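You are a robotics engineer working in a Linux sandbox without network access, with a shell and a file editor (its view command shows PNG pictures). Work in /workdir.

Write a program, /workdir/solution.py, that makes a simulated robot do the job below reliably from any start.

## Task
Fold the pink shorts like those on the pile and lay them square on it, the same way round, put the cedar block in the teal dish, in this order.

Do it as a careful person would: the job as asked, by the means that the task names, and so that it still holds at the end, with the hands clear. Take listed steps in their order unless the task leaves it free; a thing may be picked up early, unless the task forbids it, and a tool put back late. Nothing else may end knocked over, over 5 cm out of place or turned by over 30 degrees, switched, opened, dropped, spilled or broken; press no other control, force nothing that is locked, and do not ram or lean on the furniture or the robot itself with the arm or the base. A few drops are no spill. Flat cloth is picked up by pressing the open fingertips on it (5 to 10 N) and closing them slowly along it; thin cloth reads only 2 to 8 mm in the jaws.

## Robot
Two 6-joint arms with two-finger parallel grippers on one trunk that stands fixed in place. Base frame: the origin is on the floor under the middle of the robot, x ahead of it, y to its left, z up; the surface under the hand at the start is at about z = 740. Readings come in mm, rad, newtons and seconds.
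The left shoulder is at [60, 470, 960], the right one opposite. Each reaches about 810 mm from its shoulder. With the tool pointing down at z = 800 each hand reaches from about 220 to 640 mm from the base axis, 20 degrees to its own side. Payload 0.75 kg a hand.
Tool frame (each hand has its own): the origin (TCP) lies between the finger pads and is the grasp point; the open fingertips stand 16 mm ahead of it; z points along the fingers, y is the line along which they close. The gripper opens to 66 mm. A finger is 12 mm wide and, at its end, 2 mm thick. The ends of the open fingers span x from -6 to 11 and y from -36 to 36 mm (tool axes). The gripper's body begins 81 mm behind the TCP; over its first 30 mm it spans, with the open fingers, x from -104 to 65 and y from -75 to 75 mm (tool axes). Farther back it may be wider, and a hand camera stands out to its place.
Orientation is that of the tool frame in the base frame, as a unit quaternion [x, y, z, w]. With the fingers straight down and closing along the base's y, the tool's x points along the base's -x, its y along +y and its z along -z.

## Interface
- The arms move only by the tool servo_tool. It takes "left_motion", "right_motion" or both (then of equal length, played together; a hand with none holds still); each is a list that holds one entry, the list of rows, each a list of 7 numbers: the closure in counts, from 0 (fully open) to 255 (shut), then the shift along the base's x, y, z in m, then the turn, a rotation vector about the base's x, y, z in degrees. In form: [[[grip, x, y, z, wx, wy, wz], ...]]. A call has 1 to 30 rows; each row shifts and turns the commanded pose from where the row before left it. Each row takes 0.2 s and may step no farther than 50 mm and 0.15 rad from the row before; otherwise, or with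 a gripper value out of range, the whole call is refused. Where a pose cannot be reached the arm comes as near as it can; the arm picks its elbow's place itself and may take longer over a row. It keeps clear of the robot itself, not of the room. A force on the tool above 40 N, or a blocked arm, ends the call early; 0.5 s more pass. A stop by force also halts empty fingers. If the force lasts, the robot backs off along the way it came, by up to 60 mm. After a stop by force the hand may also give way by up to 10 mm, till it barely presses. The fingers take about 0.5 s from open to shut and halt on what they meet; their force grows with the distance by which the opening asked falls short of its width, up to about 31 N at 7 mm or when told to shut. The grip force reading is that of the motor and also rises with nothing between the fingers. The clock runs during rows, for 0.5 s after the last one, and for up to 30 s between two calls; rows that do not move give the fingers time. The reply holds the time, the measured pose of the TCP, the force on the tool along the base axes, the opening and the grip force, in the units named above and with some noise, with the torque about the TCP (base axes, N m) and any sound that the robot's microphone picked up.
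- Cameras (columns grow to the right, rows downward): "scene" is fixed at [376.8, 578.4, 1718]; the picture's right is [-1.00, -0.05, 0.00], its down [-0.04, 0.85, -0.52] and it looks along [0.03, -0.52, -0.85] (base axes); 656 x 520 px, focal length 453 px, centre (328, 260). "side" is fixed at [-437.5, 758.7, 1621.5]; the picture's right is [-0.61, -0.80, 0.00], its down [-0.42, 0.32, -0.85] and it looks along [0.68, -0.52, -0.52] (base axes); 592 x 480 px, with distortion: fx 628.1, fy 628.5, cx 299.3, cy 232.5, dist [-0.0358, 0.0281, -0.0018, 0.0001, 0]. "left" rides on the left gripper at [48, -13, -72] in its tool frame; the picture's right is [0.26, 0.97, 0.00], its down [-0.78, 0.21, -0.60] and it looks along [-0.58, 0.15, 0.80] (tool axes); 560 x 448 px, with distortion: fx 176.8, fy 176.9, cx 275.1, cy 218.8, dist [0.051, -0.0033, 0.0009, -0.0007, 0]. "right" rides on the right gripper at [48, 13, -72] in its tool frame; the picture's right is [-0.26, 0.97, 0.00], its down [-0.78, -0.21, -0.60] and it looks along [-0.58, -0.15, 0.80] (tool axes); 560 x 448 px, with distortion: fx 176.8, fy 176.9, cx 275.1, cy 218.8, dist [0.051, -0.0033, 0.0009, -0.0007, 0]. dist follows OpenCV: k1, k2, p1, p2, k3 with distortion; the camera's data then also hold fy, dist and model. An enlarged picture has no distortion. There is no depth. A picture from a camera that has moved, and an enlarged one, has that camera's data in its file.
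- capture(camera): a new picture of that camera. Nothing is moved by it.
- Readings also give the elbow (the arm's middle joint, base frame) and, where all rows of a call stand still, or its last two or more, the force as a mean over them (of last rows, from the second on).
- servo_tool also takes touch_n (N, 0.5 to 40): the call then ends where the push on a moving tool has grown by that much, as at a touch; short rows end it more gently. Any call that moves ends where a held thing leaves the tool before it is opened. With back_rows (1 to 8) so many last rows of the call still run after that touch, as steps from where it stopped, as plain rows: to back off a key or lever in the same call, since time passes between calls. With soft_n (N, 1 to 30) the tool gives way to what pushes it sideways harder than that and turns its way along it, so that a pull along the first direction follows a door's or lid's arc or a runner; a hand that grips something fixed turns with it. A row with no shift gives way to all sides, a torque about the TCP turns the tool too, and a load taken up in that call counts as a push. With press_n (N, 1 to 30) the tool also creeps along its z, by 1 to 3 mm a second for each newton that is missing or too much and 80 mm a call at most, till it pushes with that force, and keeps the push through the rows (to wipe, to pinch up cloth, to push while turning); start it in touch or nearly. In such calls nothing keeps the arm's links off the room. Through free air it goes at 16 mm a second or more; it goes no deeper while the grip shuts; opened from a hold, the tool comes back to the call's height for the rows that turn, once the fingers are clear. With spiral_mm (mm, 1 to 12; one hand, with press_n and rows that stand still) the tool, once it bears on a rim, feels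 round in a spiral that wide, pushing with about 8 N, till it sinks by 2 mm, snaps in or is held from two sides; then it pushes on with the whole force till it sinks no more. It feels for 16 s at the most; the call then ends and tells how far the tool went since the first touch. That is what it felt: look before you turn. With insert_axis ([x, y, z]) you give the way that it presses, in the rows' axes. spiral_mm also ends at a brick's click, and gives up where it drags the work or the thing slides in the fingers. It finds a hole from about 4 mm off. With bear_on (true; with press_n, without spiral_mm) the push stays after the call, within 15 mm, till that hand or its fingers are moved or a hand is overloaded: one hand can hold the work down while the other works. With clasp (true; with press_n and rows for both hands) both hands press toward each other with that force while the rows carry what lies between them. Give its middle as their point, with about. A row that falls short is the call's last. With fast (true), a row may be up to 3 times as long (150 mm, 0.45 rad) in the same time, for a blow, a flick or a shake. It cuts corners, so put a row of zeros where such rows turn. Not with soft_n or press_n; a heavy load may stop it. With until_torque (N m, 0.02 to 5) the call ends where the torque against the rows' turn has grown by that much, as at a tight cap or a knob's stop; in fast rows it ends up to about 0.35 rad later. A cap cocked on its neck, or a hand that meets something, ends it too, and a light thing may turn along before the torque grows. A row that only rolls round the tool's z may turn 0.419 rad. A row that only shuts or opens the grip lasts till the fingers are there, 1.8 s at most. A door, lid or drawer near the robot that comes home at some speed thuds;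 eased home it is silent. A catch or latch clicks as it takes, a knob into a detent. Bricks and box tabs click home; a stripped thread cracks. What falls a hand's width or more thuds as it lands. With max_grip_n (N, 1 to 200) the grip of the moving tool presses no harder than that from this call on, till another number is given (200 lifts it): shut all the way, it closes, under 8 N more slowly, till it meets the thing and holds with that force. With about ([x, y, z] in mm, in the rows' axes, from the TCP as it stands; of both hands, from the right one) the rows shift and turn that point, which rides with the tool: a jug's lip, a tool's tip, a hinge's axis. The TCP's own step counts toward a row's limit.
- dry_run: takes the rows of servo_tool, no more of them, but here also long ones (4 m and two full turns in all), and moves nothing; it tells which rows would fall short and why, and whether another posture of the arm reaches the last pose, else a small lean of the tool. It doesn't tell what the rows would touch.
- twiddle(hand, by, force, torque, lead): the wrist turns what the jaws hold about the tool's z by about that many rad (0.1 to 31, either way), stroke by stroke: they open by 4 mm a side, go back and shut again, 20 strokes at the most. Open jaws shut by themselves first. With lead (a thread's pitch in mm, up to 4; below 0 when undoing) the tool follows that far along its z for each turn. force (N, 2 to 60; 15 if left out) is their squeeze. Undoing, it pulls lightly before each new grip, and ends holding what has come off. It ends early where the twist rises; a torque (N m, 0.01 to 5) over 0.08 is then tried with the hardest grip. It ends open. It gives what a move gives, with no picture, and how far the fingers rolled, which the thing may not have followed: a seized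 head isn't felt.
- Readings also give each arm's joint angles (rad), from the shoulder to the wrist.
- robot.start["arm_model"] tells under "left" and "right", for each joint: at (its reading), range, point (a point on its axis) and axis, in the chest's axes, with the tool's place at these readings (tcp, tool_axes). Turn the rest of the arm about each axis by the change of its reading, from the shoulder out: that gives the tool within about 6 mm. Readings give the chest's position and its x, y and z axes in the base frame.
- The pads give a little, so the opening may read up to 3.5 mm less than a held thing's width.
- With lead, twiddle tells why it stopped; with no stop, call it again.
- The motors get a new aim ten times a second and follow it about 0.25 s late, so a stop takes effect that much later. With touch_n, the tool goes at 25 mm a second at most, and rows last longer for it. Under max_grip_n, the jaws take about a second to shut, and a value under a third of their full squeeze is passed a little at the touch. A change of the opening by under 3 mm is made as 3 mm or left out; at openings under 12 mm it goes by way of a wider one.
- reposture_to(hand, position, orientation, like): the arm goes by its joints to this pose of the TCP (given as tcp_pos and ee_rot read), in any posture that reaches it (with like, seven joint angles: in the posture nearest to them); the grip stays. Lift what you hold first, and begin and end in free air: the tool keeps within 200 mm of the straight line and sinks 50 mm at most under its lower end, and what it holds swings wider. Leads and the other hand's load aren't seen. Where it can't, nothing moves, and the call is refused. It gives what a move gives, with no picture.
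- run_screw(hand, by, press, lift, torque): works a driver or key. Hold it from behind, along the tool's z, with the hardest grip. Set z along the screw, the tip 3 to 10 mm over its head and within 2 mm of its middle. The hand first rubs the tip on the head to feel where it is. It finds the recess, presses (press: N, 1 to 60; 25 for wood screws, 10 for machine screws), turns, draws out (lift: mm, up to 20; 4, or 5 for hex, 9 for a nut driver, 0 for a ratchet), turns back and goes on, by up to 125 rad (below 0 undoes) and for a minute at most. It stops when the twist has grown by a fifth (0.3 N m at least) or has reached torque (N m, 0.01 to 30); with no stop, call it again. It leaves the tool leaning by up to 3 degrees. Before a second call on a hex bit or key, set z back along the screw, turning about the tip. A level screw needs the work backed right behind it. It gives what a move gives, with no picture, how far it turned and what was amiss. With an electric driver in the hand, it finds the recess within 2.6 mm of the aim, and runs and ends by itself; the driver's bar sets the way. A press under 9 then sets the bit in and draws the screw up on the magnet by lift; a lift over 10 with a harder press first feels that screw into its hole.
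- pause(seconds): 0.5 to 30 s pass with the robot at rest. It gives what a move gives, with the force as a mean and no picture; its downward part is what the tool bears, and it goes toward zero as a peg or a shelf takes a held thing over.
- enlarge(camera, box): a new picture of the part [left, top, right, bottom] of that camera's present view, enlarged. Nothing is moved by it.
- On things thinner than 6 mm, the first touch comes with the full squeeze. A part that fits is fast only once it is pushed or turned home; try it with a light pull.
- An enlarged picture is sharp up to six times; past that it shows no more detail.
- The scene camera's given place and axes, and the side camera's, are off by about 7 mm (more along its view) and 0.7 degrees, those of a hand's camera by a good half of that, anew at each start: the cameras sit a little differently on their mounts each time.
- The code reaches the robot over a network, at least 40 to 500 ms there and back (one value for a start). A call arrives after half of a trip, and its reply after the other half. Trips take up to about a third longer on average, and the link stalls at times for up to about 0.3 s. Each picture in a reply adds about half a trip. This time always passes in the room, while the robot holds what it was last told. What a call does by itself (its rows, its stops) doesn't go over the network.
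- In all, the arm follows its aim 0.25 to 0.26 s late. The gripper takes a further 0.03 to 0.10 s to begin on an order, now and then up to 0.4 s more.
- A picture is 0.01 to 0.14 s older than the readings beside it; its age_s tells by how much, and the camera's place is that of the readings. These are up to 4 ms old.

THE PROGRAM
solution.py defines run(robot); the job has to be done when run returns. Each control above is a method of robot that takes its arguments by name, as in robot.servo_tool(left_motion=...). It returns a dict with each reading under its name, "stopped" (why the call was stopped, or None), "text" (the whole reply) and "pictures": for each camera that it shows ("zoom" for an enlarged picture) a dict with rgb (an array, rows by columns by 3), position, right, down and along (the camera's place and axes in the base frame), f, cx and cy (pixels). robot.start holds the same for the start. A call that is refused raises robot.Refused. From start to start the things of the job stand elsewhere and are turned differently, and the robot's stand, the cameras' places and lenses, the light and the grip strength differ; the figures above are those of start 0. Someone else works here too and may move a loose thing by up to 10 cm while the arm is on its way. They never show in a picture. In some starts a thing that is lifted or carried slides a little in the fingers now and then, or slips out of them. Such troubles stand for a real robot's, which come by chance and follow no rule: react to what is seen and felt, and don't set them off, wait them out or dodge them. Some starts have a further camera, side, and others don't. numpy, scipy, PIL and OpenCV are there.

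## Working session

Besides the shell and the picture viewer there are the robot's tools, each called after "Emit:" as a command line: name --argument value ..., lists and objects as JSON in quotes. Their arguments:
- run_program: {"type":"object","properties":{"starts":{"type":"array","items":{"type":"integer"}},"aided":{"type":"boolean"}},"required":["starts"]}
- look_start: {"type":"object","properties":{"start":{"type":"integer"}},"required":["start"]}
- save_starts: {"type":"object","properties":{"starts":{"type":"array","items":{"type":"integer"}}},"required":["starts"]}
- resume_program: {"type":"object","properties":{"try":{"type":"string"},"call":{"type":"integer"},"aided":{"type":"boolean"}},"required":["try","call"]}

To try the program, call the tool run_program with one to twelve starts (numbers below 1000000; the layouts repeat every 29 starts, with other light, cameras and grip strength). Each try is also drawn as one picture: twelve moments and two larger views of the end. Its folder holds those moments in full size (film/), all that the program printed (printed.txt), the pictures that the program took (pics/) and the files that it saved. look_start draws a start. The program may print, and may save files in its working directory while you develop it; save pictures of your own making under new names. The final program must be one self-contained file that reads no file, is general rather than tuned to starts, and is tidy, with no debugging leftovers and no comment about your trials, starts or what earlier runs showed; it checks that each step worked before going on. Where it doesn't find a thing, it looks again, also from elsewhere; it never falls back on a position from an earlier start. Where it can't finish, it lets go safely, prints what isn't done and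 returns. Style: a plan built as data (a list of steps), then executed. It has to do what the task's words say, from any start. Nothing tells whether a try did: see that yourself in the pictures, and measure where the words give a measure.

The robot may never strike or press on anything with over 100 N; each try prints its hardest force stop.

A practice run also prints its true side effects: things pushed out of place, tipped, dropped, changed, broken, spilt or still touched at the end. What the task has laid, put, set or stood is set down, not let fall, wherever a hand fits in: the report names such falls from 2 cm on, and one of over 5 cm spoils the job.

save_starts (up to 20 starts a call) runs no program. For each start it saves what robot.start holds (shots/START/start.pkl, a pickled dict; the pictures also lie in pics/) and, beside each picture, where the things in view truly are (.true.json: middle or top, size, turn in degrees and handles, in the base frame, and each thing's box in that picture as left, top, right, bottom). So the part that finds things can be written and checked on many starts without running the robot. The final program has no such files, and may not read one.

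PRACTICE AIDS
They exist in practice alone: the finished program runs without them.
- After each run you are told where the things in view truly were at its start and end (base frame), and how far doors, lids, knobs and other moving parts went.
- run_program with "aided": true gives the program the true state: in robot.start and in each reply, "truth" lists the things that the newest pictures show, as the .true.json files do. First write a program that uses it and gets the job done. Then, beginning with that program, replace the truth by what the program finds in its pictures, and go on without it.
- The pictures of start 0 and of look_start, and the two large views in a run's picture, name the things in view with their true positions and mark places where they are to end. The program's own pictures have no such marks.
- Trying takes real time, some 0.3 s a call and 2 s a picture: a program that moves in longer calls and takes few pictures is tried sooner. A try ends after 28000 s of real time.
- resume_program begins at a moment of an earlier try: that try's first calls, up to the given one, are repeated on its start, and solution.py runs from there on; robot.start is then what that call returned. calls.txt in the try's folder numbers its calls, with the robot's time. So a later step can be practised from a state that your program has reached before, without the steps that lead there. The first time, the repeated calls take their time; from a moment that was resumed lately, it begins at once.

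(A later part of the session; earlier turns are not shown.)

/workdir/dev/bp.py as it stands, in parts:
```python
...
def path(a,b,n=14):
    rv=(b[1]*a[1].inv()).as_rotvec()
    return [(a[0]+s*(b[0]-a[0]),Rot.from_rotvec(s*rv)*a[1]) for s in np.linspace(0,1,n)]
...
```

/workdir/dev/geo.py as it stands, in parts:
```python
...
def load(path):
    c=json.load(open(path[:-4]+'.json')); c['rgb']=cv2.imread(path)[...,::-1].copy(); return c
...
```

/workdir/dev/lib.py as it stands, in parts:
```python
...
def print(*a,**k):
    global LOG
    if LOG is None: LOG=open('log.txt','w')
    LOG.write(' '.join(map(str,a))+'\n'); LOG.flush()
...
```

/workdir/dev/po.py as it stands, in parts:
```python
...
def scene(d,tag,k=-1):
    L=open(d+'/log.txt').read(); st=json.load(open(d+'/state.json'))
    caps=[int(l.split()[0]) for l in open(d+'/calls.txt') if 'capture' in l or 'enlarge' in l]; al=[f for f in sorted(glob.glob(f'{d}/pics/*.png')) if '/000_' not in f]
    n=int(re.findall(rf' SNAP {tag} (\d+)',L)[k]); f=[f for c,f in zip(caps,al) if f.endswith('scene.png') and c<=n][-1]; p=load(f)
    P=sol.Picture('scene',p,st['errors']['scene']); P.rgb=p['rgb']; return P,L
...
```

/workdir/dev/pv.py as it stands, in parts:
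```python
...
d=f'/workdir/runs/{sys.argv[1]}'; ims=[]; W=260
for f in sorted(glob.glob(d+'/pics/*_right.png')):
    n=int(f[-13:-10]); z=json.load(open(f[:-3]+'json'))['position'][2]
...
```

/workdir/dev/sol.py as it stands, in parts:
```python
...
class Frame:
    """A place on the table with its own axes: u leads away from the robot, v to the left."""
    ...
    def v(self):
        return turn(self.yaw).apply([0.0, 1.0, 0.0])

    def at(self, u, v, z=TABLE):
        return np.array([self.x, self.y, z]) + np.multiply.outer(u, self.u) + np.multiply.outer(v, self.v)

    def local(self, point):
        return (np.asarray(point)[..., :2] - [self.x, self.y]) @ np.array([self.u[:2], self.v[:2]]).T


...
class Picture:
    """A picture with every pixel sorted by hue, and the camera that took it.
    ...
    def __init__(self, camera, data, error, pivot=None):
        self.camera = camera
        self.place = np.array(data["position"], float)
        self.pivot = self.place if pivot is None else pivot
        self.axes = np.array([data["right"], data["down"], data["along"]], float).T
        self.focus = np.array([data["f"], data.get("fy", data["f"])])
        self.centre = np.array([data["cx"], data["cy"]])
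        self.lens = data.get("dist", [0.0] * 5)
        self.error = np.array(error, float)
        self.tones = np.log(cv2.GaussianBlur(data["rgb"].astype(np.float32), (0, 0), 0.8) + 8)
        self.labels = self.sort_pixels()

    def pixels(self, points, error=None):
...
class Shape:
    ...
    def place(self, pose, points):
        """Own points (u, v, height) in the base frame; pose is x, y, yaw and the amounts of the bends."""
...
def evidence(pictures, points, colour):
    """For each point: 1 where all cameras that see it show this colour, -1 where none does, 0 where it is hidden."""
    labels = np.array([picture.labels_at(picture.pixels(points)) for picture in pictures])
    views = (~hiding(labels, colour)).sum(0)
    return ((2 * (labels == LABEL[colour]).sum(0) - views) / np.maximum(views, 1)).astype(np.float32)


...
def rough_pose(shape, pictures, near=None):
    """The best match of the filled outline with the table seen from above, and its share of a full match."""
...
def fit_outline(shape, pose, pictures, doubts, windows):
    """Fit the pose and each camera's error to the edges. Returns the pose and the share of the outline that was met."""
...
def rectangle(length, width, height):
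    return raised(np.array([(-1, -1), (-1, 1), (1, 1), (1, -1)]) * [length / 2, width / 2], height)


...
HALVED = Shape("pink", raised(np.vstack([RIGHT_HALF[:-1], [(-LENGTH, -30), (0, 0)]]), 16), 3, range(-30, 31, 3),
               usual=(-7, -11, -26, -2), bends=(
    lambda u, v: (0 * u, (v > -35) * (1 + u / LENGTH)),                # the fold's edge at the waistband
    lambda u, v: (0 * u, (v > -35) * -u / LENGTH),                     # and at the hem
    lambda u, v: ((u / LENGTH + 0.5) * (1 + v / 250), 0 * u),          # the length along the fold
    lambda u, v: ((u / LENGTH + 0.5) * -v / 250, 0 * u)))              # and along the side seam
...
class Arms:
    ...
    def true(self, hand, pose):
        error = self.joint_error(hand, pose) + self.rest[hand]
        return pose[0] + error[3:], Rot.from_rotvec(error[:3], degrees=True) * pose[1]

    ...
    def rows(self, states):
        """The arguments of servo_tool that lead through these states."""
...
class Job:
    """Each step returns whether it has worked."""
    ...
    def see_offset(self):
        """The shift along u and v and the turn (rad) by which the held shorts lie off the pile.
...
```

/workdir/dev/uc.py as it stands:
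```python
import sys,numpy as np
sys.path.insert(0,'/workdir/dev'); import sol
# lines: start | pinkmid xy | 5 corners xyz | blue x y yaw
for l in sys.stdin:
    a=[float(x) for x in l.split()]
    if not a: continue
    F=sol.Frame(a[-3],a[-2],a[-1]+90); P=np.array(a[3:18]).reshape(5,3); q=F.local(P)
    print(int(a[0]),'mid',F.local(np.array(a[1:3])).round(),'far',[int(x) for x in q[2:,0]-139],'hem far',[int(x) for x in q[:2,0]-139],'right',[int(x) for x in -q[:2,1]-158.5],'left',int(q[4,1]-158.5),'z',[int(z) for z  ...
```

Emit:
run_program --starts '[332,333,334,335,336,338,339,341,343,345,348,353]'

```text
start 332: the program ran to its end; ended at 248 s after 188 calls; force stops 0; side effects: none; picture: runs/052_start332/film.png
truly, at the start (base frame, mm): pink shorts middle [426.0, 40.0, 743.0], its own corners (two of the hem, then the upper outer ends) [[188.0, -277.0, 746.0], [188.0, 357.0, 746.0], [668.0, 239.0, 746.0], [667.0, -155.0, 750.0]], the middle of its top edge [668.0, 40.0, 743.0], 100% lying open; cedar block middle [713.0, -258.0, 751.0], turned -162.0 degrees; teal dish top [604.0, 438.0, 744.0], turned -128.0 degrees; folded blue shorts middle [313.0, -469.0, 764.0], turned -90.0 degrees; folded yellow shorts middle [319.0, -475.0, 748.0], turned -93.0 degrees
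truly, at the end (base frame, mm): pink shorts middle [327.0, -453.0, 782.0], its own corners (two of the hem, then the upper outer ends) [[362.0, -626.0, 771.0], [372.0, -645.0, 775.0], [473.0, -515.0, 770.0], [474.0, -494.0, 798.0]], the middle of its top edge [477.0, -319.0, 774.0], 31% lying open; cedar block middle [604.0, 433.0, 755.0], turned -3.0 degrees; teal dish top [604.0, 438.0, 744.0], turned -128.0 degrees; folded blue shorts middle [335.0, -469.0, 764.0], turned -91.0 degrees; folded yellow shorts middle [344.0, -469.0, 748.0], turned -94.0 degrees; teal dish middle [604.0, 438.0, 751.0], turned -128.0 degrees

start 333: the program ran to its end; ended at 285 s after 178 calls; force stops 0; side effects: none; picture: runs/052_start333/film.png
truly, at the start (base frame, mm): pink shorts middle [426.0, -10.0, 743.0], its own corners (two of the hem, then the upper outer ends) [[188.0, -327.0, 746.0], [188.0, 307.0, 746.0], [668.0, 189.0, 746.0], [667.0, -205.0, 750.0]], the middle of its top edge [668.0, -10.0, 743.0], 100% lying open; cedar block middle [637.0, -381.0, 751.0], turned -99.0 degrees; teal dish top [447.0, 380.0, 744.0], turned -87.0 degrees; teal dish middle [447.0, 380.0, 751.0], turned -87.0 degrees
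truly, at the end (base frame, mm): pink shorts middle [394.0, -493.0, 781.0], its own corners (two of the hem, then the upper outer ends) [[470.0, -653.0, 774.0], [480.0, -666.0, 778.0], [546.0, -530.0, 773.0], [545.0, -526.0, 796.0]], the middle of its top edge [531.0, -339.0, 780.0], 30% lying open; cedar block middle [448.0, 381.0, 755.0], turned -14.0 degrees; teal dish top [447.0, 380.0, 744.0], turned -87.0 degrees; folded blue shorts middle [412.0, -510.0, 764.0], turned -83.0 degrees; folded yellow shorts middle [420.0, -509.0, 748.0], turned -86.0 degrees; teal dish middle [447.0, 380.0, 751.0], turned -87.0 degrees

start 334: the program ran to its end; ended at 279 s after 203 calls; force stops 0; side effects: none; picture: runs/052_start334/film.png
truly, at the start (base frame, mm): pink shorts middle [476.0, -60.0, 743.0], its own corners (two of the hem, then the upper outer ends) [[238.0, -377.0, 746.0], [238.0, 257.0, 746.0], [718.0, 139.0, 746.0], [717.0, -255.0, 750.0]], the middle of its top edge [718.0, -60.0, 743.0], 100% lying open; cedar block middle [716.0, -347.0, 751.0], turned -123.0 degrees; teal dish top [614.0, 294.0, 744.0], turned -87.0 degrees; folded blue shorts middle [398.0, -549.0, 764.0], turned -85.0 degrees; folded yellow shorts middle [404.0, -554.0, 748.0], turned -88.0 degrees; teal dish middle [614.0, 294.0, 751.0], turned -87.0 degrees
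truly, at the end (base frame, mm): pink shorts middle [395.0, -550.0, 781.0], its own corners (two of the hem, then the upper outer ends) [[464.0, -711.0, 755.0], [475.0, -732.0, 763.0], [538.0, -583.0, 773.0], [543.0, -572.0, 793.0]], the middle of its top edge [517.0, -392.0, 775.0], 31% lying open; cedar block middle [628.0, 297.0, 755.0], turned -17.0 degrees; teal dish top [622.0, 301.0, 744.0], turned -86.0 degrees; folded blue shorts middle [405.0, -554.0, 764.0], turned -84.0 degrees; folded yellow shorts middle [414.0, -553.0, 748.0], turned -87.0 degrees; teal dish middle [622.0, 301.0, 751.0], turned -86.0 degrees

start 335: the program ran to its end; ended at 275 s after 208 calls; force stops 0; side effects: none; picture: runs/052_start335/film.png
truly, at the start (base frame, mm): pink shorts middle [426.0, 40.0, 743.0], its own corners (two of the hem, then the upper outer ends) [[188.0, -277.0, 746.0], [188.0, 357.0, 746.0], [668.0, 239.0, 746.0], [667.0, -155.0, 750.0]], the middle of its top edge [668.0, 40.0, 743.0], 100% lying open; cedar block middle [719.0, -362.0, 751.0], turned -97.0 degrees; teal dish top [621.0, 379.0, 744.0], turned -125.0 degrees; folded blue shorts middle [386.0, -445.0, 764.0], turned -92.0 degrees; folded yellow shorts middle [392.0, -451.0, 748.0], turned -95.0 degrees
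truly, at the end (base frame, mm): pink shorts middle [380.0, -436.0, 782.0], its own corners (two of the hem, then the upper outer ends) [[439.0, -592.0, 773.0], [462.0, -610.0, 766.0], [502.0, -516.0, 773.0], [517.0, -490.0, 793.0]], the middle of its top edge [528.0, -323.0, 772.0], 31% lying open; cedar block middle [622.0, 375.0, 755.0], turned -10.0 degrees; teal dish top [621.0, 379.0, 744.0], turned -125.0 degrees; folded blue shorts middle [382.0, -457.0, 764.0], turned -91.0 degrees; folded yellow shorts middle [392.0, -456.0, 748.0], turned -94.0 degrees; teal dish middle [621.0, 379.0, 751.0], turned -125.0 degrees

start 336: the program ran to its end; ended at 255 s after 201 calls; force stops 0; side effects: none; picture: runs/052_start336/film.png
truly, at the start (base frame, mm): pink shorts middle [476.0, -60.0, 743.0], its own corners (two of the hem, then the upper outer ends) [[238.0, -377.0, 746.0], [238.0, 257.0, 746.0], [718.0, 139.0, 746.0], [717.0, -255.0, 750.0]], the middle of its top edge [718.0, -60.0, 743.0], 100% lying open; cedar block middle [753.0, -406.0, 751.0], turned -19.0 degrees; teal dish top [595.0, 275.0, 744.0], turned -90.0 degrees; folded blue shorts middle [401.0, -538.0, 764.0], turned -88.0 degrees; folded yellow shorts middle [408.0, -543.0, 748.0], turned -91.0 degrees
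truly, at the end (base frame, mm): pink shorts middle [400.0, -534.0, 781.0], its own corners (two of the hem, then the upper outer ends) [[468.0, -705.0, 773.0], [491.0, -687.0, 781.0], [533.0, -598.0, 773.0], [538.0, -596.0, 798.0]], the middle of its top edge [548.0, -406.0, 781.0], 31% lying open; cedar block middle [601.0, 278.0, 755.0], turned 160.0 degrees; teal dish top [599.0, 283.0, 744.0], turned -90.0 degrees; folded blue shorts middle [410.0, -548.0, 764.0], turned -87.0 degrees; folded yellow shorts middle [418.0, -547.0, 748.0], turned -90.0 degrees; teal dish middle [599.0, 283.0, 751.0], turned -90.0 degrees

start 338: the program ran to its end; ended at 259 s after 189 calls; force stops 0; side effects: none; picture: runs/052_start338/film.png
truly, at the start (base frame, mm): pink shorts middle [476.0, -60.0, 743.0], its own corners (two of the hem, then the upper outer ends) [[238.0, -377.0, 746.0], [238.0, 257.0, 746.0], [718.0, 139.0, 746.0], [717.0, -255.0, 750.0]], the middle of its top edge [718.0, -60.0, 743.0], 100% lying open; cedar block middle [721.0, -427.0, 751.0], turned -169.0 degrees; teal dish top [585.0, 321.0, 744.0], turned -84.0 degrees; folded blue shorts middle [391.0, -545.0, 764.0], turned -83.0 degrees; folded yellow shorts middle [398.0, -550.0, 748.0], turned -86.0 degrees; teal dish middle [585.0, 321.0, 751.0], turned -84.0 degrees
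truly, at the end (base frame, mm): pink shorts middle [392.0, -537.0, 782.0], its own corners (two of the hem, then the upper outer ends) [[444.0, -712.0, 761.0], [457.0, -720.0, 777.0], [546.0, -566.0, 770.0], [539.0, -571.0, 794.0]], the middle of its top edge [523.0, -380.0, 788.0], 31% lying open; cedar block middle [588.0, 335.0, 755.0], turned -14.0 degrees; teal dish top [586.0, 336.0, 744.0], turned -84.0 degrees; folded blue shorts middle [404.0, -548.0, 764.0], turned -84.0 degrees; folded yellow shorts middle [412.0, -546.0, 748.0], turned -87.0 degrees; teal dish middle [586.0, 336.0, 751.0], turned -84.0 degrees
The folded shorts seem to lie up to 17 mm off the pile's edges.

start 339: the program ran to its end; ended at 264 s after 192 calls; force stops 0; side effects: none; picture: runs/052_start339/film.png
truly, at the start (base frame, mm): pink shorts middle [426.0, 40.0, 743.0], its own corners (two of the hem, then the upper outer ends) [[188.0, -277.0, 746.0], [188.0, 357.0, 746.0], [668.0, 239.0, 746.0], [667.0, -155.0, 750.0]], the middle of its top edge [668.0, 40.0, 743.0], 100% lying open; cedar block middle [567.0, -467.0, 751.0], turned -115.0 degrees; teal dish top [473.0, 408.0, 744.0], turned -109.0 degrees; folded blue shorts middle [316.0, -457.0, 764.0], turned -90.0 degrees; folded yellow shorts middle [322.0, -463.0, 748.0], turned -92.0 degrees; teal dish middle [473.0, 408.0, 751.0], turned -109.0 degrees
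truly, at the end (base frame, mm): pink shorts middle [337.0, -444.0, 782.0], its own corners (two of the hem, then the upper outer ends) [[410.0, -603.0, 763.0], [427.0, -617.0, 776.0], [475.0, -502.0, 771.0], [474.0, -479.0, 801.0]], the middle of its top edge [466.0, -306.0, 775.0], 30% lying open; cedar block middle [471.0, 407.0, 755.0], turned -9.0 degrees; teal dish top [473.0, 408.0, 744.0], turned -109.0 degrees; folded blue shorts middle [337.0, -458.0, 764.0], turned -88.0 degrees; folded yellow shorts middle [346.0, -455.0, 748.0], turned -90.0 degrees; teal dish middle [473.0, 408.0, 751.0], turned -109.0 degrees

start 341: the program ran to its end; ended at 205 s after 169 calls; force stops 0; side effects: none; picture: runs/052_start341/film.png
truly, at the start (base frame, mm): pink shorts middle [426.0, 90.0, 743.0], its own corners (two of the hem, then the upper outer ends) [[188.0, -227.0, 746.0], [188.0, 407.0, 746.0], [668.0, 289.0, 746.0], [667.0, -105.0, 750.0]], the middle of its top edge [668.0, 90.0, 743.0], 100% lying open; cedar block middle [702.0, -274.0, 751.0], turned 142.0 degrees; teal dish top [619.0, 453.0, 744.0], turned -123.0 degrees; folded blue shorts middle [356.0, -413.0, 764.0], turned -91.0 degrees; folded yellow shorts middle [362.0, -418.0, 748.0], turned -93.0 degrees
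truly, at the end (base frame, mm): pink shorts middle [355.0, -400.0, 782.0], its own corners (two of the hem, then the upper outer ends) [[399.0, -576.0, 757.0], [417.0, -584.0, 773.0], [499.0, -441.0, 773.0], [499.0, -446.0, 797.0]], the middle of its top edge [494.0, -252.0, 779.0], 30% lying open; cedar block middle [620.0, 450.0, 755.0], turned -2.0 degrees; teal dish top [619.0, 453.0, 744.0], turned -123.0 degrees; folded blue shorts middle [364.0, -408.0, 764.0], turned -89.0 degrees; folded yellow shorts middle [373.0, -402.0, 748.0], turned -92.0 degrees; teal dish middle [619.0, 453.0, 751.0], turned -123.0 degrees

start 343: the program ran to its end; ended at 245 s after 196 calls; force stops 0; side effects: none; picture: runs/052_start343/film.png
truly, at the start (base frame, mm): pink shorts middle [476.0, 40.0, 743.0], its own corners (two of the hem, then the upper outer ends) [[238.0, -277.0, 746.0], [238.0, 357.0, 746.0], [718.0, 239.0, 746.0], [717.0, -155.0, 750.0]], the middle of its top edge [718.0, 40.0, 743.0], 100% lying open; cedar block middle [634.0, -488.0, 751.0], turned 139.0 degrees; teal dish top [551.0, 437.0, 744.0], turned -125.0 degrees; folded blue shorts middle [379.0, -448.0, 764.0], turned -84.0 degrees; folded yellow shorts middle [386.0, -453.0, 748.0], turned -87.0 degrees
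truly, at the end (base frame, mm): pink shorts middle [382.0, -436.0, 782.0], its own corners (two of the hem, then the upper outer ends) [[468.0, -595.0, 761.0], [483.0, -597.0, 770.0], [519.0, -483.0, 773.0], [512.0, -484.0, 806.0]], the middle of its top edge [501.0, -294.0, 786.0], 29% lying open; cedar block middle [552.0, 438.0, 755.0], turned -4.0 degrees; teal dish top [551.0, 437.0, 744.0], turned -125.0 degrees; folded blue shorts middle [380.0, -454.0, 764.0], turned -83.0 degrees; folded yellow shorts middle [390.0, -450.0, 748.0], turned -86.0 degrees; teal dish middle [551.0, 437.0, 751.0], turned -125.0 degrees

start 345: the program ran to its end; ended at 264 s after 211 calls; force stops 0; side effects: none; picture: runs/052_start345/film.png
truly, at the start (base frame, mm): pink shorts middle [476.0, -10.0, 743.0], its own corners (two of the hem, then the upper outer ends) [[238.0, -327.0, 746.0], [238.0, 307.0, 746.0], [718.0, 189.0, 746.0], [717.0, -205.0, 750.0]], the middle of its top edge [718.0, -10.0, 743.0], 100% lying open; cedar block middle [635.0, -452.0, 751.0], turned -126.0 degrees; teal dish top [624.0, 378.0, 744.0], turned -103.0 degrees; folded blue shorts middle [413.0, -486.0, 764.0], turned -89.0 degrees; folded yellow shorts middle [419.0, -491.0, 748.0], turned -91.0 degrees
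truly, at the end (base frame, mm): pink shorts middle [404.0, -474.0, 782.0], its own corners (two of the hem, then the upper outer ends) [[465.0, -635.0, 773.0], [487.0, -631.0, 782.0], [529.0, -549.0, 773.0], [531.0, -546.0, 801.0]], the middle of its top edge [552.0, -358.0, 784.0], 30% lying open; cedar block middle [629.0, 379.0, 755.0], turned -10.0 degrees; teal dish top [624.0, 378.0, 744.0], turned -103.0 degrees; folded blue shorts middle [407.0, -485.0, 764.0], turned -89.0 degrees; folded yellow shorts middle [416.0, -479.0, 748.0], turned -91.0 degrees; teal dish middle [624.0, 378.0, 751.0], turned -103.0 degrees

start 348: the program ran to its end; ended at 262 s after 200 calls; force stops 1, the hardest at 40 N; side effects: none; picture: runs/052_start348/film.png
truly, at the start (base frame, mm): pink shorts middle [426.0, 90.0, 743.0], its own corners (two of the hem, then the upper outer ends) [[188.0, -227.0, 746.0], [188.0, 407.0, 746.0], [668.0, 289.0, 746.0], [667.0, -105.0, 750.0]], the middle of its top edge [668.0, 90.0, 743.0], 100% lying open; cedar block middle [622.0, -364.0, 751.0], turned 84.0 degrees; teal dish top [558.0, 427.0, 744.0], turned -95.0 degrees; folded blue shorts middle [311.0, -415.0, 764.0], turned -91.0 degrees; folded yellow shorts middle [317.0, -420.0, 748.0], turned -94.0 degrees; teal dish middle [558.0, 427.0, 751.0], turned -95.0 degrees
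truly, at the end (base frame, mm): pink shorts middle [332.0, -413.0, 782.0], its own corners (two of the hem, then the upper outer ends) [[385.0, -590.0, 765.0], [413.0, -580.0, 773.0], [458.0, -472.0, 773.0], [474.0, -475.0, 790.0]], the middle of its top edge [478.0, -283.0, 785.0], 30% lying open; cedar block middle [562.0, 431.0, 755.0], turned 174.0 degrees; teal dish top [558.0, 427.0, 744.0], turned -95.0 degrees; folded blue shorts middle [339.0, -423.0, 764.0], turned -92.0 degrees; folded yellow shorts middle [348.0, -423.0, 748.0], turned -94.0 degrees; teal dish middle [558.0, 427.0, 751.0], turned -95.0 degrees

start 353: the program ran to its end; ended at 279 s after 195 calls; force stops 0; side effects: none; picture: runs/052_start353/film.png
truly, at the start (base frame, mm): pink shorts middle [426.0, 90.0, 743.0], its own corners (two of the hem, then the upper outer ends) [[188.0, -227.0, 746.0], [188.0, 407.0, 746.0], [668.0, 289.0, 746.0], [667.0, -105.0, 750.0]], the middle of its top edge [668.0, 90.0, 743.0], 100% lying open; cedar block middle [659.0, -393.0, 751.0], turned -101.0 degrees; teal dish top [521.0, 498.0, 744.0], turned -113.0 degrees; folded blue shorts middle [310.0, -417.0, 764.0], turned -89.0 degrees; folded yellow shorts middle [317.0, -423.0, 748.0], turned -92.0 degrees
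truly, at the end (base frame, mm): pink shorts middle [327.0, -402.0, 783.0], its own corners (two of the hem, then the upper outer ends) [[362.0, -538.0, 773.0], [390.0, -576.0, 770.0], [471.0, -464.0, 774.0], [478.0, -447.0, 795.0]], the middle of its top edge [477.0, -269.0, 774.0], 30% lying open; cedar block middle [511.0, 500.0, 755.0], turned 2.0 degrees; teal dish top [521.0, 498.0, 744.0], turned -113.0 degrees; folded blue shorts middle [336.0, -414.0, 764.0], turned -90.0 degrees; folded yellow shorts middle [345.0, -414.0, 748.0], turned -93.0 degrees; teal dish middle [521.0, 498.0, 751.0], turned -113.0 degrees
```

```bash
cd /workdir; cat dev/p1.py dev/p2.py dev/p3.py > dev/sol.py; python3 dev/uc.py <<'E'
332 327 -453 362 -626 771 372 -645 775 473 -515 770 474 -494 798 477 -319 774 335 -469 -91
333 394 -493 470 -653 774 480 -666 778 546 -530 773 545 -526 796 531 -339 780 412 -510 -83
334 395 -550 464 -711 755 475 -732 763 538 -583 773 543 -572 793 517 -392 775 405 -554 -84
335 380 -436 439 -592 773 462 -610 766 502 -516 773 517 -490 793 528 -323 772 382 -457 -91
336 400 -534 468 -705 773 491 -687 781 533 -598 773 538 -596 798 548 -406 781 410 -548 -87
338 392 -537 444 -712 761 457 -720 777 546 -566 770 539 -571 794 523 -380 788 404 -548 -84
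339 337 -444 410 -603 763 427 -617 776 475 -502 771 474 -479 801 466 -306 775 337 -458 -88
341 355 -400 399 -576 757 417 -584 773 499 -441 773 499 -446 797 494 -252 779 364 -408 -89
343 382 -436 468 -595 761 483 -597 770 519 -483 773 512 -484 806 501 -294 786 380 -454 -83
345 404 -474 465 -635 773 487 -631 782 529 -549 773 531 -546 801 552 -358 784 407 -485 -89
348 332 -413 385 -590 765 413 -580 773 458 -472 773 474 -475 790 478 -283 785 339 -423 -92
353 327 -402 362 -538 773 390 -576 770 471 -464 774 478 -447 795 477 -269 774 336 -414 -90
E
python3 dev/uv.py 052; grep -n -i "stop\|force" runs/052_start348/calls.txt | head
```

```text
332 mid [-8. 16.] far [0, 0, 0] hem far [-109, -98] right [-1, 16] left -6 z [-1, 3, -2, 26, 2]
333 mid [-16.  19.] far [-8, -8, 0] hem far [-98, -90] right [-9, 4] left -3 z [2, 6, 1, 24, 8]
334 mid [-10.   5.] far [-9, -3, -10] hem far [-96, -87] right [3, 25] left -9 z [-17, -9, 1, 21, 3]
335 mid [-2. 21.] far [-17, -3, 4] hem far [-79, -56] right [-24, -6] left -21 z [1, -6, 1, 21, 0]
336 mid [-9. 15.] far [-18, -13, 6] hem far [-89, -65] right [1, -15] left -23 z [1, 9, 1, 26, 9]
338 mid [-11.  12.] far [0, -7, -3] hem far [-116, -104] right [8, 18] left -3 z [-11, 5, -2, 22, 16]
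339 mid [ 0. 14.] far [-2, -2, -4] hem far [-71, -54] right [-11, 3] left -11 z [-9, 4, -1, 29, 3]
341 mid [-9.  8.] far [-4, -4, -6] hem far [-106, -89] right [10, 18] left -4 z [-15, 1, 1, 25, 7]
343 mid [ 4. 18.] far [-4, -11, 0] hem far [-68, -54] right [-7, -4] left -14 z [-11, -2, 1, 34, 14]
345 mid [-3. 11.] far [-18, -16, 8] hem far [-83, -61] right [-7, -11] left -34 z [1, 10, 1, 29, 12]
348 mid [-7. 10.] far [-18, -2, -4] hem far [-87, -59] right [6, -4] left -13 z [-7, 1, 1, 18, 13]
353 mid [-9. 12.] far [-4, 3, 2] hem far [-113, -85] right [-34, 3] left -13 z [1, -2, 2, 23, 2]
```

View /workdir/dev/v.png

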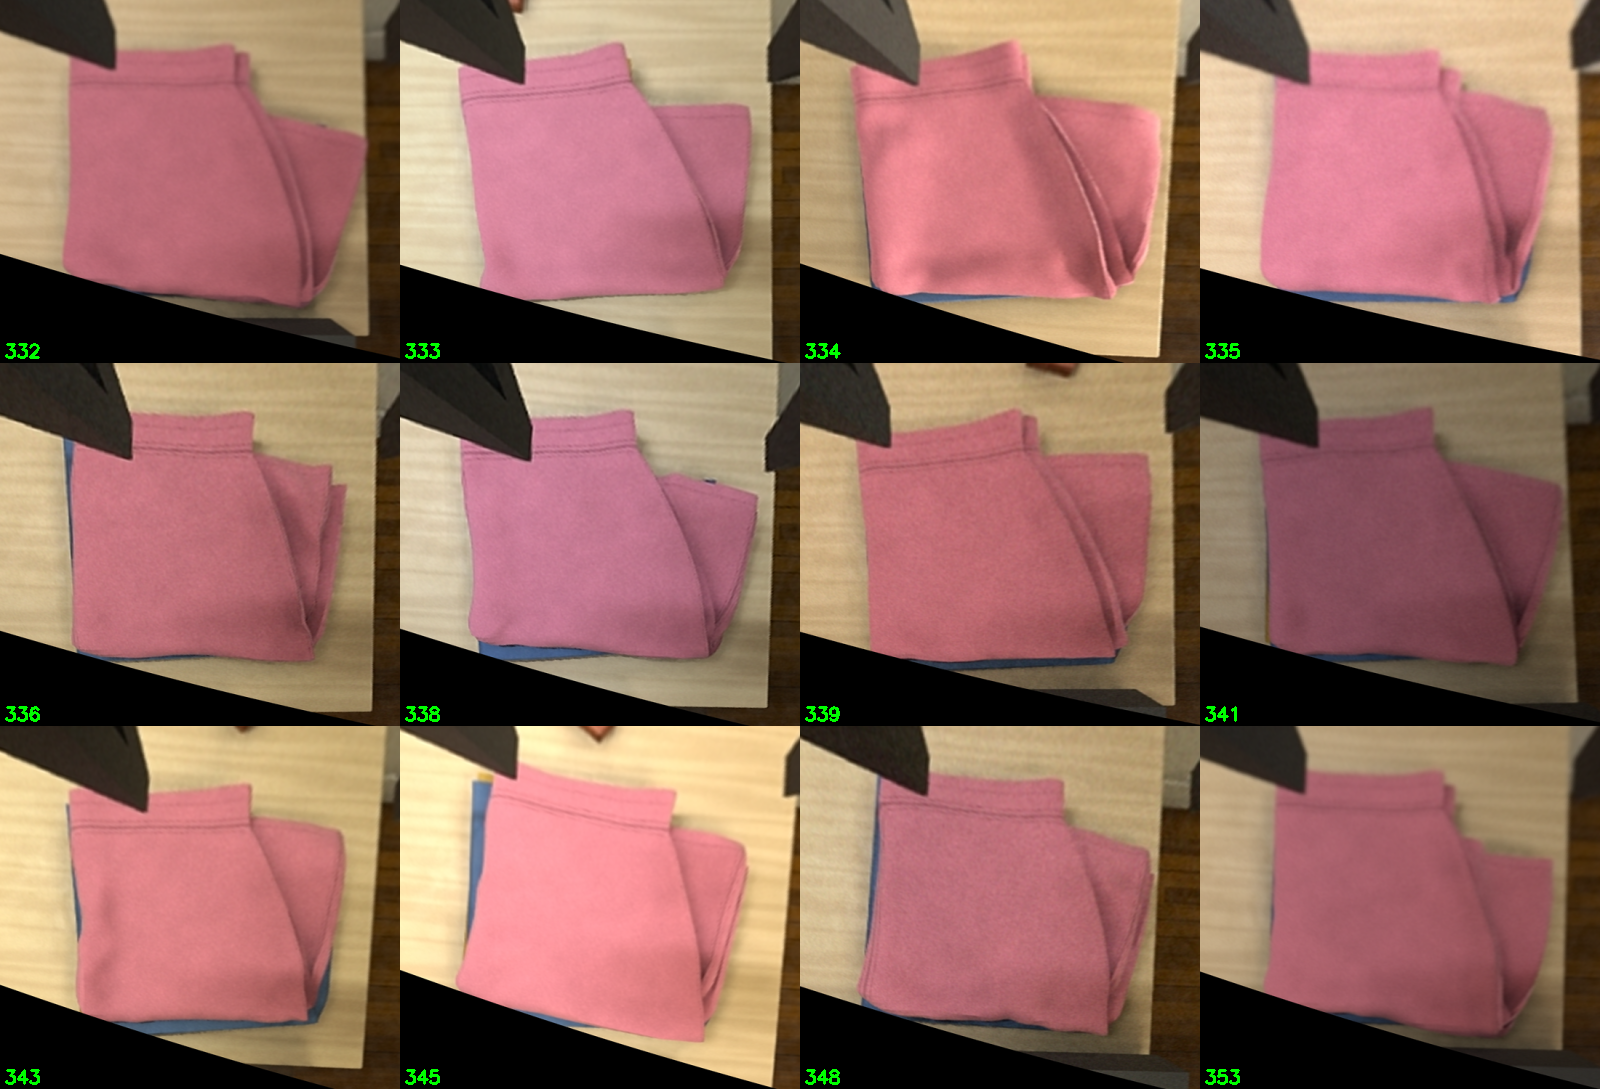

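```bash
cd /workdir; python3 - <<'E'
import json,glob
f=sorted(glob.glob('shots/*/pics/*scene.true.json')+glob.glob('shots/*/*scene.true.json'))[0]
T=json.load(open(f)); T=T if isinstance(T,list) else T.get('things',T)
for t in T:
    if 'shorts' in t['name']: print(t)
E
cat > dev/pw.py <<'E'
import sys,glob,cv2,json,numpy as np
sys.path.insert(0,'/workdir/dev')
from geo import *
import sol
run=sys.argv[1]; rows=[]; W=330
for s in sys.argv[2:]:
    d=f'/workdir/runs/{run}_start{s}'; fs=sorted(glob.glob(d+'/pics/*_right.png')); Z=[json.load(open(f[:-3]+'json'))['position'][2] for f in fs]
    k=[i for i,z in enumerate(Z) if 1175<z<1215][-1]; ims=[]
    sc=[int(f[-13:-10]) for f in sorted(glob.glob(d+'/pics/*_scene.png'))]; print(s,sc)
    for f in [fs[k]]+[f for f,z in list(zip(fs,Z))[k+1:] if 1150<z<1175][:3]:
        p=load(f); P=sol.Picture('right',p,np.zeros(6))
        x,y=np.mgrid[100:700:2,-800:100:2]; pts=np.stack([x,y,x*0+780],-1); e=sol.evidence([P],pts,'pink')>0; c=pts[e].mean(0)
        X,Y=np.meshgrid(np.arange(c[0]+210,c[0]-210,-1.),np.arange(c[1]+200,c[1]-220,-1.),indexing='ij'); uv=P.pixels(np.stack([X,Y,X*0+780],-1)).astype(np.float32)
        im=cv2.resize(cv2.remap(p['rgb'],uv[...,0],uv[...,1],cv2.INTER_CUBIC),(W,W),interpolation=cv2.INTER_AREA)
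        cv2.putText(im,f'{s} {f[-13:-10]} y{c[1]:.0f}',(4,16),0,0.55,(0,255,0),2); ims.append(im)
    while len(ims)<4: ims.append(ims[0]*0)
    rows.append(np.vstack(ims[:3]))
cv2.imwrite('/workdir/dev/v.png',np.hstack(rows)[...,::-1])
E
python3 dev/pw.py 052 332 334 338 341 345; grep -n "def see_offset" -A24 dev/p3.py; grep -n "def see_cross_line" -A16 dev/p3.py
```

```text
{'name': 'pink shorts', 'centre': [426.0, 90.0, 743.0], 'corners': [[668.0, 289.0, 746.0], [188.0, 407.0, 746.0], [188.0, -227.0, 746.0], [667.0, -105.0, 750.0]], 'top_z': 757.0, 'own_corners': [[188.0, -227.0, 746.0], [188.0, 407.0, 746.0], [668.0, 289.0, 746.0], [667.0, -105.0, 750.0]], 'lies_open': 1.0, 'neck': [668.0, 90.0, 743.0], 'box': [206, 193, 432, 441]}
{'name': 'folded blue shorts', 'centre': [311.0, -415.0, 764.0], 'size': [317.0, 278.0, 16.0], 'yaw': -91.0, 'tilt': 0, 'foot_top_z': [756.0, 772.0], 'box': [321, 102, 421, 180]}
{'name': 'folded yellow shorts', 'centre': [317.0, -420.0, 748.0], 'size': [317.0, 278.0, 16.0], 'yaw': -94.0, 'tilt': 0, 'foot_top_z': [740.0, 756.0], 'box': [317, 117, 415, 184]}
332 [0, 4, 8, 21, 34, 43, 54, 59, 71, 83, 87, 105, 107, 110, 113, 116, 126, 137, 148, 159, 164, 169, 183, 188, 196, 205]
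334 [0, 4, 8, 12, 21, 34, 47, 58, 69, 74, 86, 98, 102, 119, 121, 124, 127, 130, 139, 150, 161, 165, 173, 178, 183, 198, 203, 211, 220]
338 [0, 4, 8, 12, 21, 33, 46, 55, 66, 71, 84, 96, 100, 117, 119, 122, 125, 128, 137, 148, 159, 164, 169, 184, 189, 197, 206]
341 [0, 4, 8, 20, 33, 44, 55, 60, 72, 76, 94, 96, 99, 102, 105, 114, 125, 136, 141, 146, 162, 167, 175, 184]
345 [0, 4, 8, 20, 33, 42, 54, 59, 71, 83, 87, 104, 106, 109, 112, 115, 121, 123, 126, 129, 132, 135, 144, 155, 166, 171, 176, 187, 192, 207, 212, 220, 229]
414:    def see_offset(self):
415-        """The shift along u and v and the turn (rad) by which the held shorts lie off the pile.
416-
417-        Their near edge is hidden, but the hands that hold it tell where it is.
418-        """
419-        scene = self.eyes.look(())[0]
420-        rows = [(1, 0, -v, way + 2) for v, way in zip(self.holds, self.way_left(self.pile))] + [(0, 0.5, 0, 0)]
421-        for side, stretch, heights, weight in EDGES:
422-            strips, seen = self.scan_side(scene, "pink", side, stretch, heights)
423-            ends = seen.cumsum(1).argmax(1)
424-            in_sight = np.mean([(strip[end + 6:end + 36] < 0).any() for strip, end in zip(seen, ends)])
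425-            best = np.argsort(ends)[-2]
426-            if in_sight > 0.6 or OUTWARD[ends[best]] > 0:
427-                rows.append(weight * np.array([*turn(side).apply([1, 0, 0])[:2], -strips[best], OUTWARD[ends[best]] + 4]))
428-        rows = np.array(rows)
429-        note("n:", f"off {rows[:, 3].round().astype(int) - 4}")
430-        return np.linalg.lstsq(rows[:, :3], rows[:, 3], rcond=None)[0]
431-
432-    def lay_on_pile(self):
433-        """Draw the hanging shorts over the pile from its far edge, and pull them on till they lie on it."""
434-        arms, over = self.arms, self.over_pile
435-        arms.move(*(over(*point) for point in LAYING[:2]), step=35)
436-        note("snap", "hang2")
437-        arms.move(*(over(*point) for point in LAYING[2:]), step=30)
438-        if not arms.holding(HANDS):
343:    def see_cross_line(self):
344-        """Find the line on which the halved shorts are to fold, and the two places on it that the hands will hold."""
345-        if not self.see_halved():
346-            return False
347-        shorts = Frame(*self.shorts[:3])
348-        self.fold_edge = shorts.local(HALVED.place(self.shorts, [(0, 0, 0), (CROSS, -17, 0)]))[:, 1]
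349-        slant = np.clip(self.fold_edge.max() / 7 - 2, -4, 1)         # swings the hem out to the pile's width
350-        self.line = Frame(*shorts.at(CROSS, 0)[:2], shorts.yaw + slant)
351-        self.holds = np.array([self.fold_edge[1] - 54, -240.0])
352-        return True
353-
354-    def on_cross_line(self, z, pitch=0.0):
355-        return self.across(self.line, self.line.at(np.zeros(2), self.holds, z), pitch)
356-
357-    def take_across(self):
358-        """Pinch the cross line with each hand that is still empty, and raise it to feel that both layers are held."""
359-        arms, line, spots = self.arms, self.line, self.on_cross_line(CLOTH)
```

View /workdir/dev/v.png

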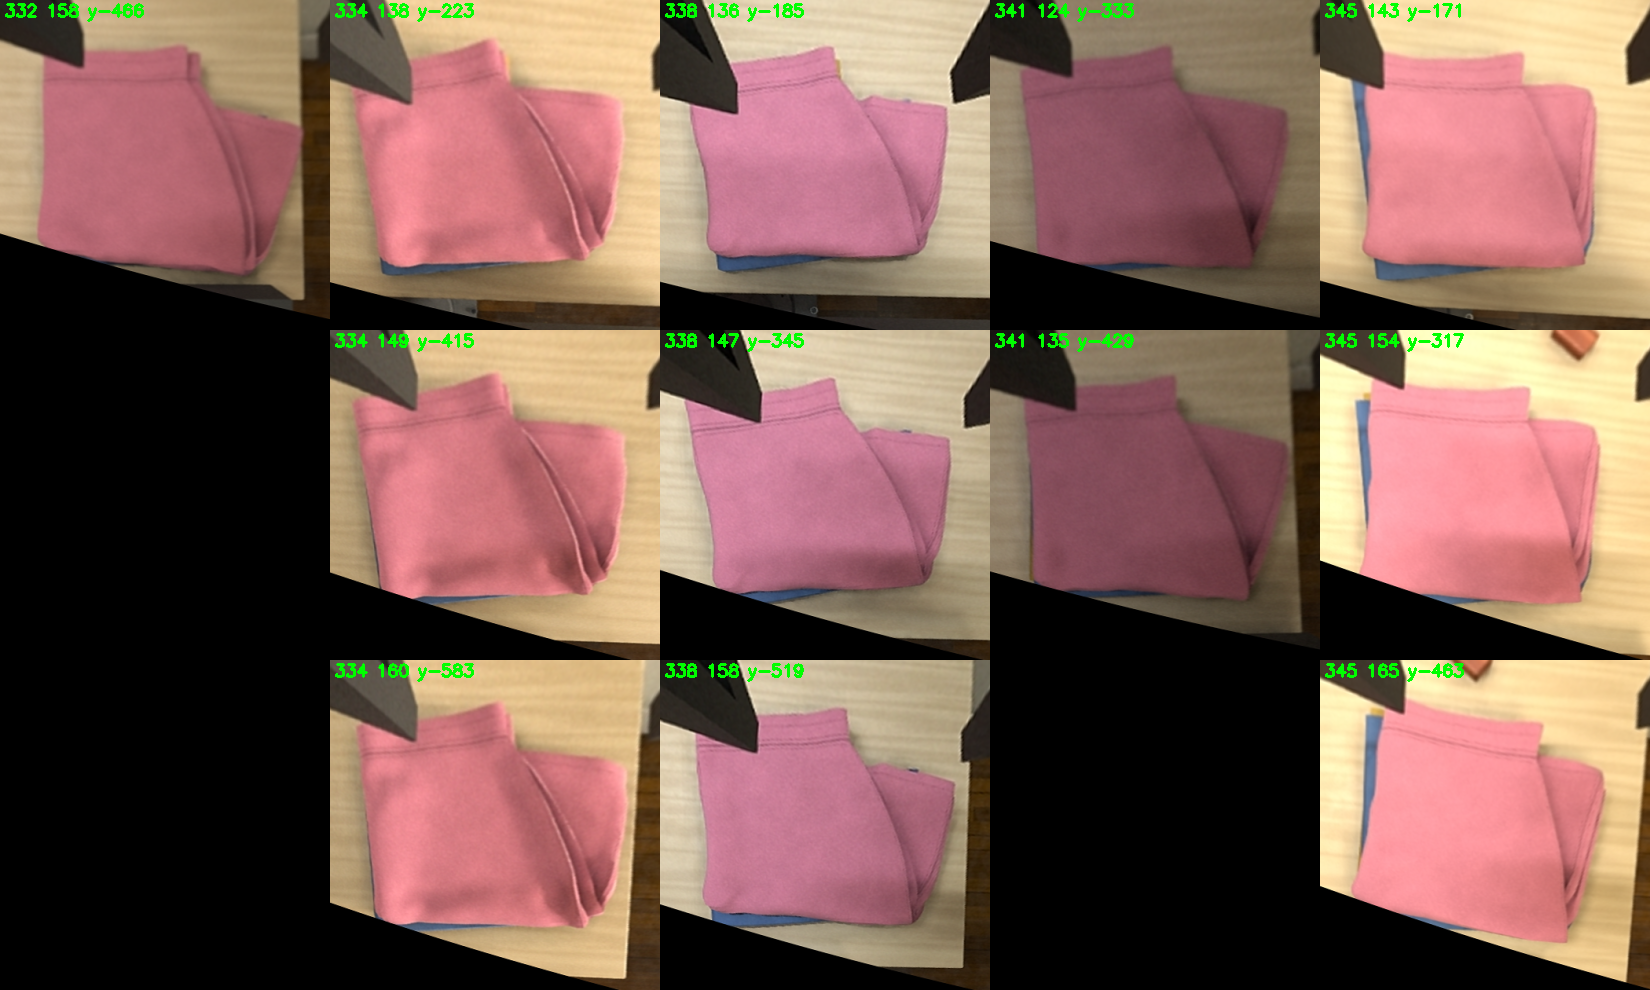

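```bash
cd /workdir; ls runs/052_start334/film; cat > dev/ro.py <<'E'
# replays the side measures of the last lay from the saved scene pictures of unaided runs
import sys,glob,json,numpy as np,types,cv2
sys.path.insert(0,'/workdir/dev')
from geo import load
import sol as m
T={'051':{319:(5,-31),320:(0,-18),321:(6,-19),322:(-7,3),324:(4,1),325:(8,-7),326:(-5,7),327:(-1,0),328:(3,-18),329:(-7,9),330:(-7,-8),331:(-4,8)},
   '052':{332:(16,-6),333:(4,-3),334:(25,-9),335:(-6,-21),336:(1,-23),338:(18,-3),339:(3,-11),341:(18,-4),343:(-4,-14),345:(-7,-34),348:(6,-13),353:(3,-13)}}
def one(a):
    run,s=a; d=f'/workdir/runs/{run}_start{s}/pics/'
    N=lambda c:[int(f[len(d):len(d)+3]) for f in sorted(glob.glob(d+f'*_{c}.png'))]
    sc=N('scene'); R=N('right')
    def pic(n,c,e): 
        p=load(d+f'{n:03d}_{c}.png'); return m.Picture(c,p,e,np.array(p['position'])+[48,0,-88] if c in m.HANDS else None)
    P=[pic(2,'left',np.zeros(6)),pic(3,'right',np.zeros(6)),pic(4,'scene',np.zeros(6))]+([pic(5,'side',np.zeros(6))] if 5 in N('side') else [])
    m.fit_outline(m.SHORTS,m.rough_pose(m.SHORTS,P)[0],P,[(3.,5.) if p.camera in m.HANDS else (.5,5.) for p in P],(45,30,18,10,7)); e=P[2].error
    side=set(N('side')); lay=[]
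    gaps=[(a,b) for a,b in zip(R,R[1:]) if sum(a+2<n<b for n in sc)>=3]; a,b=gaps[-1]; lay=[n for n in sc if a+2<n<b]
    Q=[pic(lay[0],'scene',e)]
    pile=m.fit_outline(m.PILE,m.rough_pose(m.PILE,Q)[0],Q,[(.1,1.)],(20,12,7))[0]
    Q=[pic(lay[0],'scene',e)]; h=m.fit_outline(m.HALVED,m.rough_pose(m.HALVED,Q)[0],Q,[(.1,1.)],(40,25,14,8))[0]
    fe=m.Frame(*h[:3]).local(m.HALVED.place(h,[(0,0,0),(m.CROSS,-17,0)]))[:,1]
    j=m.Job.__new__(m.Job); j.pile=m.Frame(*pile); S=pic(lay[-1],'scene',e); j.eyes=types.SimpleNamespace(look=lambda h:[S]); j.holds=np.array([100.,-75]); j.way_left=lambda f:np.array([-1.,-5])
    out=[]; m.note=lambda k,t:out.append(t); o=j.see_offset()
    U,V=np.meshgrid(np.arange(190,-190,-1.),np.arange(220,-240,-1.),indexing='ij'); uv=S.pixels(j.pile.at(U,V,776)).astype(np.float32)
    im=cv2.remap(load(d+f'{lay[-1]:03d}_scene.png')['rgb'],uv[...,0],uv[...,1],cv2.INTER_CUBIC); cv2.rectangle(im,(62,51),(378,329),(0,255,0),1); cv2.putText(im,f'{s} r{T[run][s][0]}',(4,20),0,.7,(0,255,0),2)
    return f"{s} right {T[run][s][0]:3d} S {T[run][s][1]:3d} pics {len(lay)} pile {pile.round()} edge {fe.round()} o {o[1]:4.0f} {np.degrees(o[2]):4.1f} {out[0]}",im
from multiprocessing import Pool
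A=sorted([(r,s) for r in T for s in T[r]],key=lambda a:-T[a[0]][a[1]][0])
with Pool(4) as p: O=p.map(one,A)
for t,_ in O: print(t)
ims=[cv2.resize(i,None,fx=.85,fy=.85,interpolation=cv2.INTER_AREA) for _,i in O[:8]+O[-4:]]
cv2.imwrite('/workdir/dev/v.png',np.vstack([np.hstack(ims[i:i+4]) for i in range(0,12,4)])[...,::-1])
E
time python3 dev/ro.py
```

```text
00_0s.png
01_17s.png
02_44s.png
03_59s.png
04_83s.png
05_104s.png
06_143s.png
07_152s.png
08_179s.png
09_206s.png
10_255s.png
11_279s.png
334 right  25 S  -9 pics 6 pile [ 389. -224.    8.] edge [ -4. -26.] o   -6  0.7 off [-3 -7 -4 -8 -3 10 -8 -5]
338 right  18 S  -3 pics 6 pile [ 383. -197.   11.] edge [-24. -32.] o   -7 -2.3 off [-3 -7 -4 -6 14  6 -2]
341 right  18 S  -4 pics 6 pile [ 385. -218.    7.] edge [  3. -23.] o   -6  0.8 off [-3 -7 -4 -9  0 13 -3  0]
332 right  16 S  -6 pics 6 pile [ 372. -205.    6.] edge [-27. -35.] o    0 -0.2 off [-3 -7 -4 -5 -3 -3 -1]
325 right   8 S  -7 pics 13 pile [ 380. -216.   10.] edge [-11. -29.] o   -2 -2.0 off [-3 -7 -4 -2  4 10  2]
321 right   6 S -19 pics 7 pile [ 383. -203.   10.] edge [ -1. -31.] o   -4 -2.3 off [-3 -7 -4  4  4 -4]
348 right   6 S -13 pics 12 pile [ 355. -204.    4.] edge [-12. -33.] o   -7 -1.2 off [-3 -7 -4  9 -2]
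319 right   5 S -31 pics 11 pile [ 345. -201.    3.] edge [-21. -37.] o   -1 -1.3 off [-3 -7 -4 -1]
324 right   4 S   1 pics 7 pile [ 325. -215.    8.] edge [ -3. -27.] o   -1  2.7 off [-3 -7 -4 11  6 -5 -3]
333 right   4 S  -3 pics 6 pile [ 386. -190.    8.] edge [-22. -37.] o   -3 -1.9 off [-3 -7 -4  2  0 -2]
328 right   3 S -18 pics 11 pile [ 385. -197.    6.] edge [-21. -34.] o   -0 -1.3 off [-3 -7 -4 -2 -9 -3 -4 -4]
339 right   3 S -11 pics 6 pile [ 381. -193.    6.] edge [-28. -42.] o   -3  1.2 off [ -3  -7  -4 -14  -7  -7  -5  -2]
353 right   3 S -13 pics 11 pile [ 351. -220.    4.] edge [-19. -33.] o    1 -0.7 off [ -3  -7  -4  -8  -4 -10   1   0]
336 right   1 S -23 pics 6 pile [ 398. -203.    7.] edge [  1. -25.] o   -3 -1.1 off [ -3  -7  -4 -11 -17 -10   3  -9]
320 right   0 S -18 pics 9 pile [ 384. -203.   10.] edge [-17. -31.] o   -3 -0.7 off [ -3  -7  -4 -13  -9  -4  -2  -4]
327 right  -1 S   0 pics 6 pile [ 385. -215.    8.] edge [  1. -26.] o    2  1.3 off [ -3  -7  -4  -4   6  -8 -16 -12]
331 right  -4 S   8 pics 6 pile [ 396. -197.    7.] edge [-14. -28.] o    9 -0.7 off [ -3  -7  -4  12 -14   7   8]
343 right  -4 S -14 pics 12 pile [ 389. -198.    8.] edge [-29. -46.] o   -1 -1.1 off [-3 -7 -4 -2 -7  0 -7 -6]
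326 right  -5 S   7 pics 6 pile [ 383. -212.    7.] edge [  0. -24.] o    3  3.3 off [ -3  -7  -4   2  17   0 -11  -8]
335 right  -6 S -21 pics 11 pile [ 391. -211.    9.] edge [-15. -25.] o   -0 -2.6 off [ -3  -7  -4   0 -11  -1   6   0]
322 right  -7 S   3 pics 6 pile [ 388. -217.    8.] edge [ -6. -28.] o    4  1.1 off [ -3  -7  -4  -4   9 -10  -7  -5]
329 right  -7 S   9 pics 5 pile [ 387. -199.    9.] edge [-18. -34.] o    5  1.2 off [ -3  -7  -4  -3   5 -17 -15 -10]
330 right  -7 S  -8 pics 10 pile [ 392. -201.   10.] edge [-29. -46.] o    1  0.1 off [ -3  -7  -4  -9  -9 -15  -1  -7]
345 right  -7 S -34 pics 12 pile [ 397. -195.    9.] edge [-35. -46.] o   -1 -1.3 off [ -3  -7  -4  -8 -19 -12   0  -8]
real	1m20.507s
user	2m31.398s
sys	0m4.811s
```

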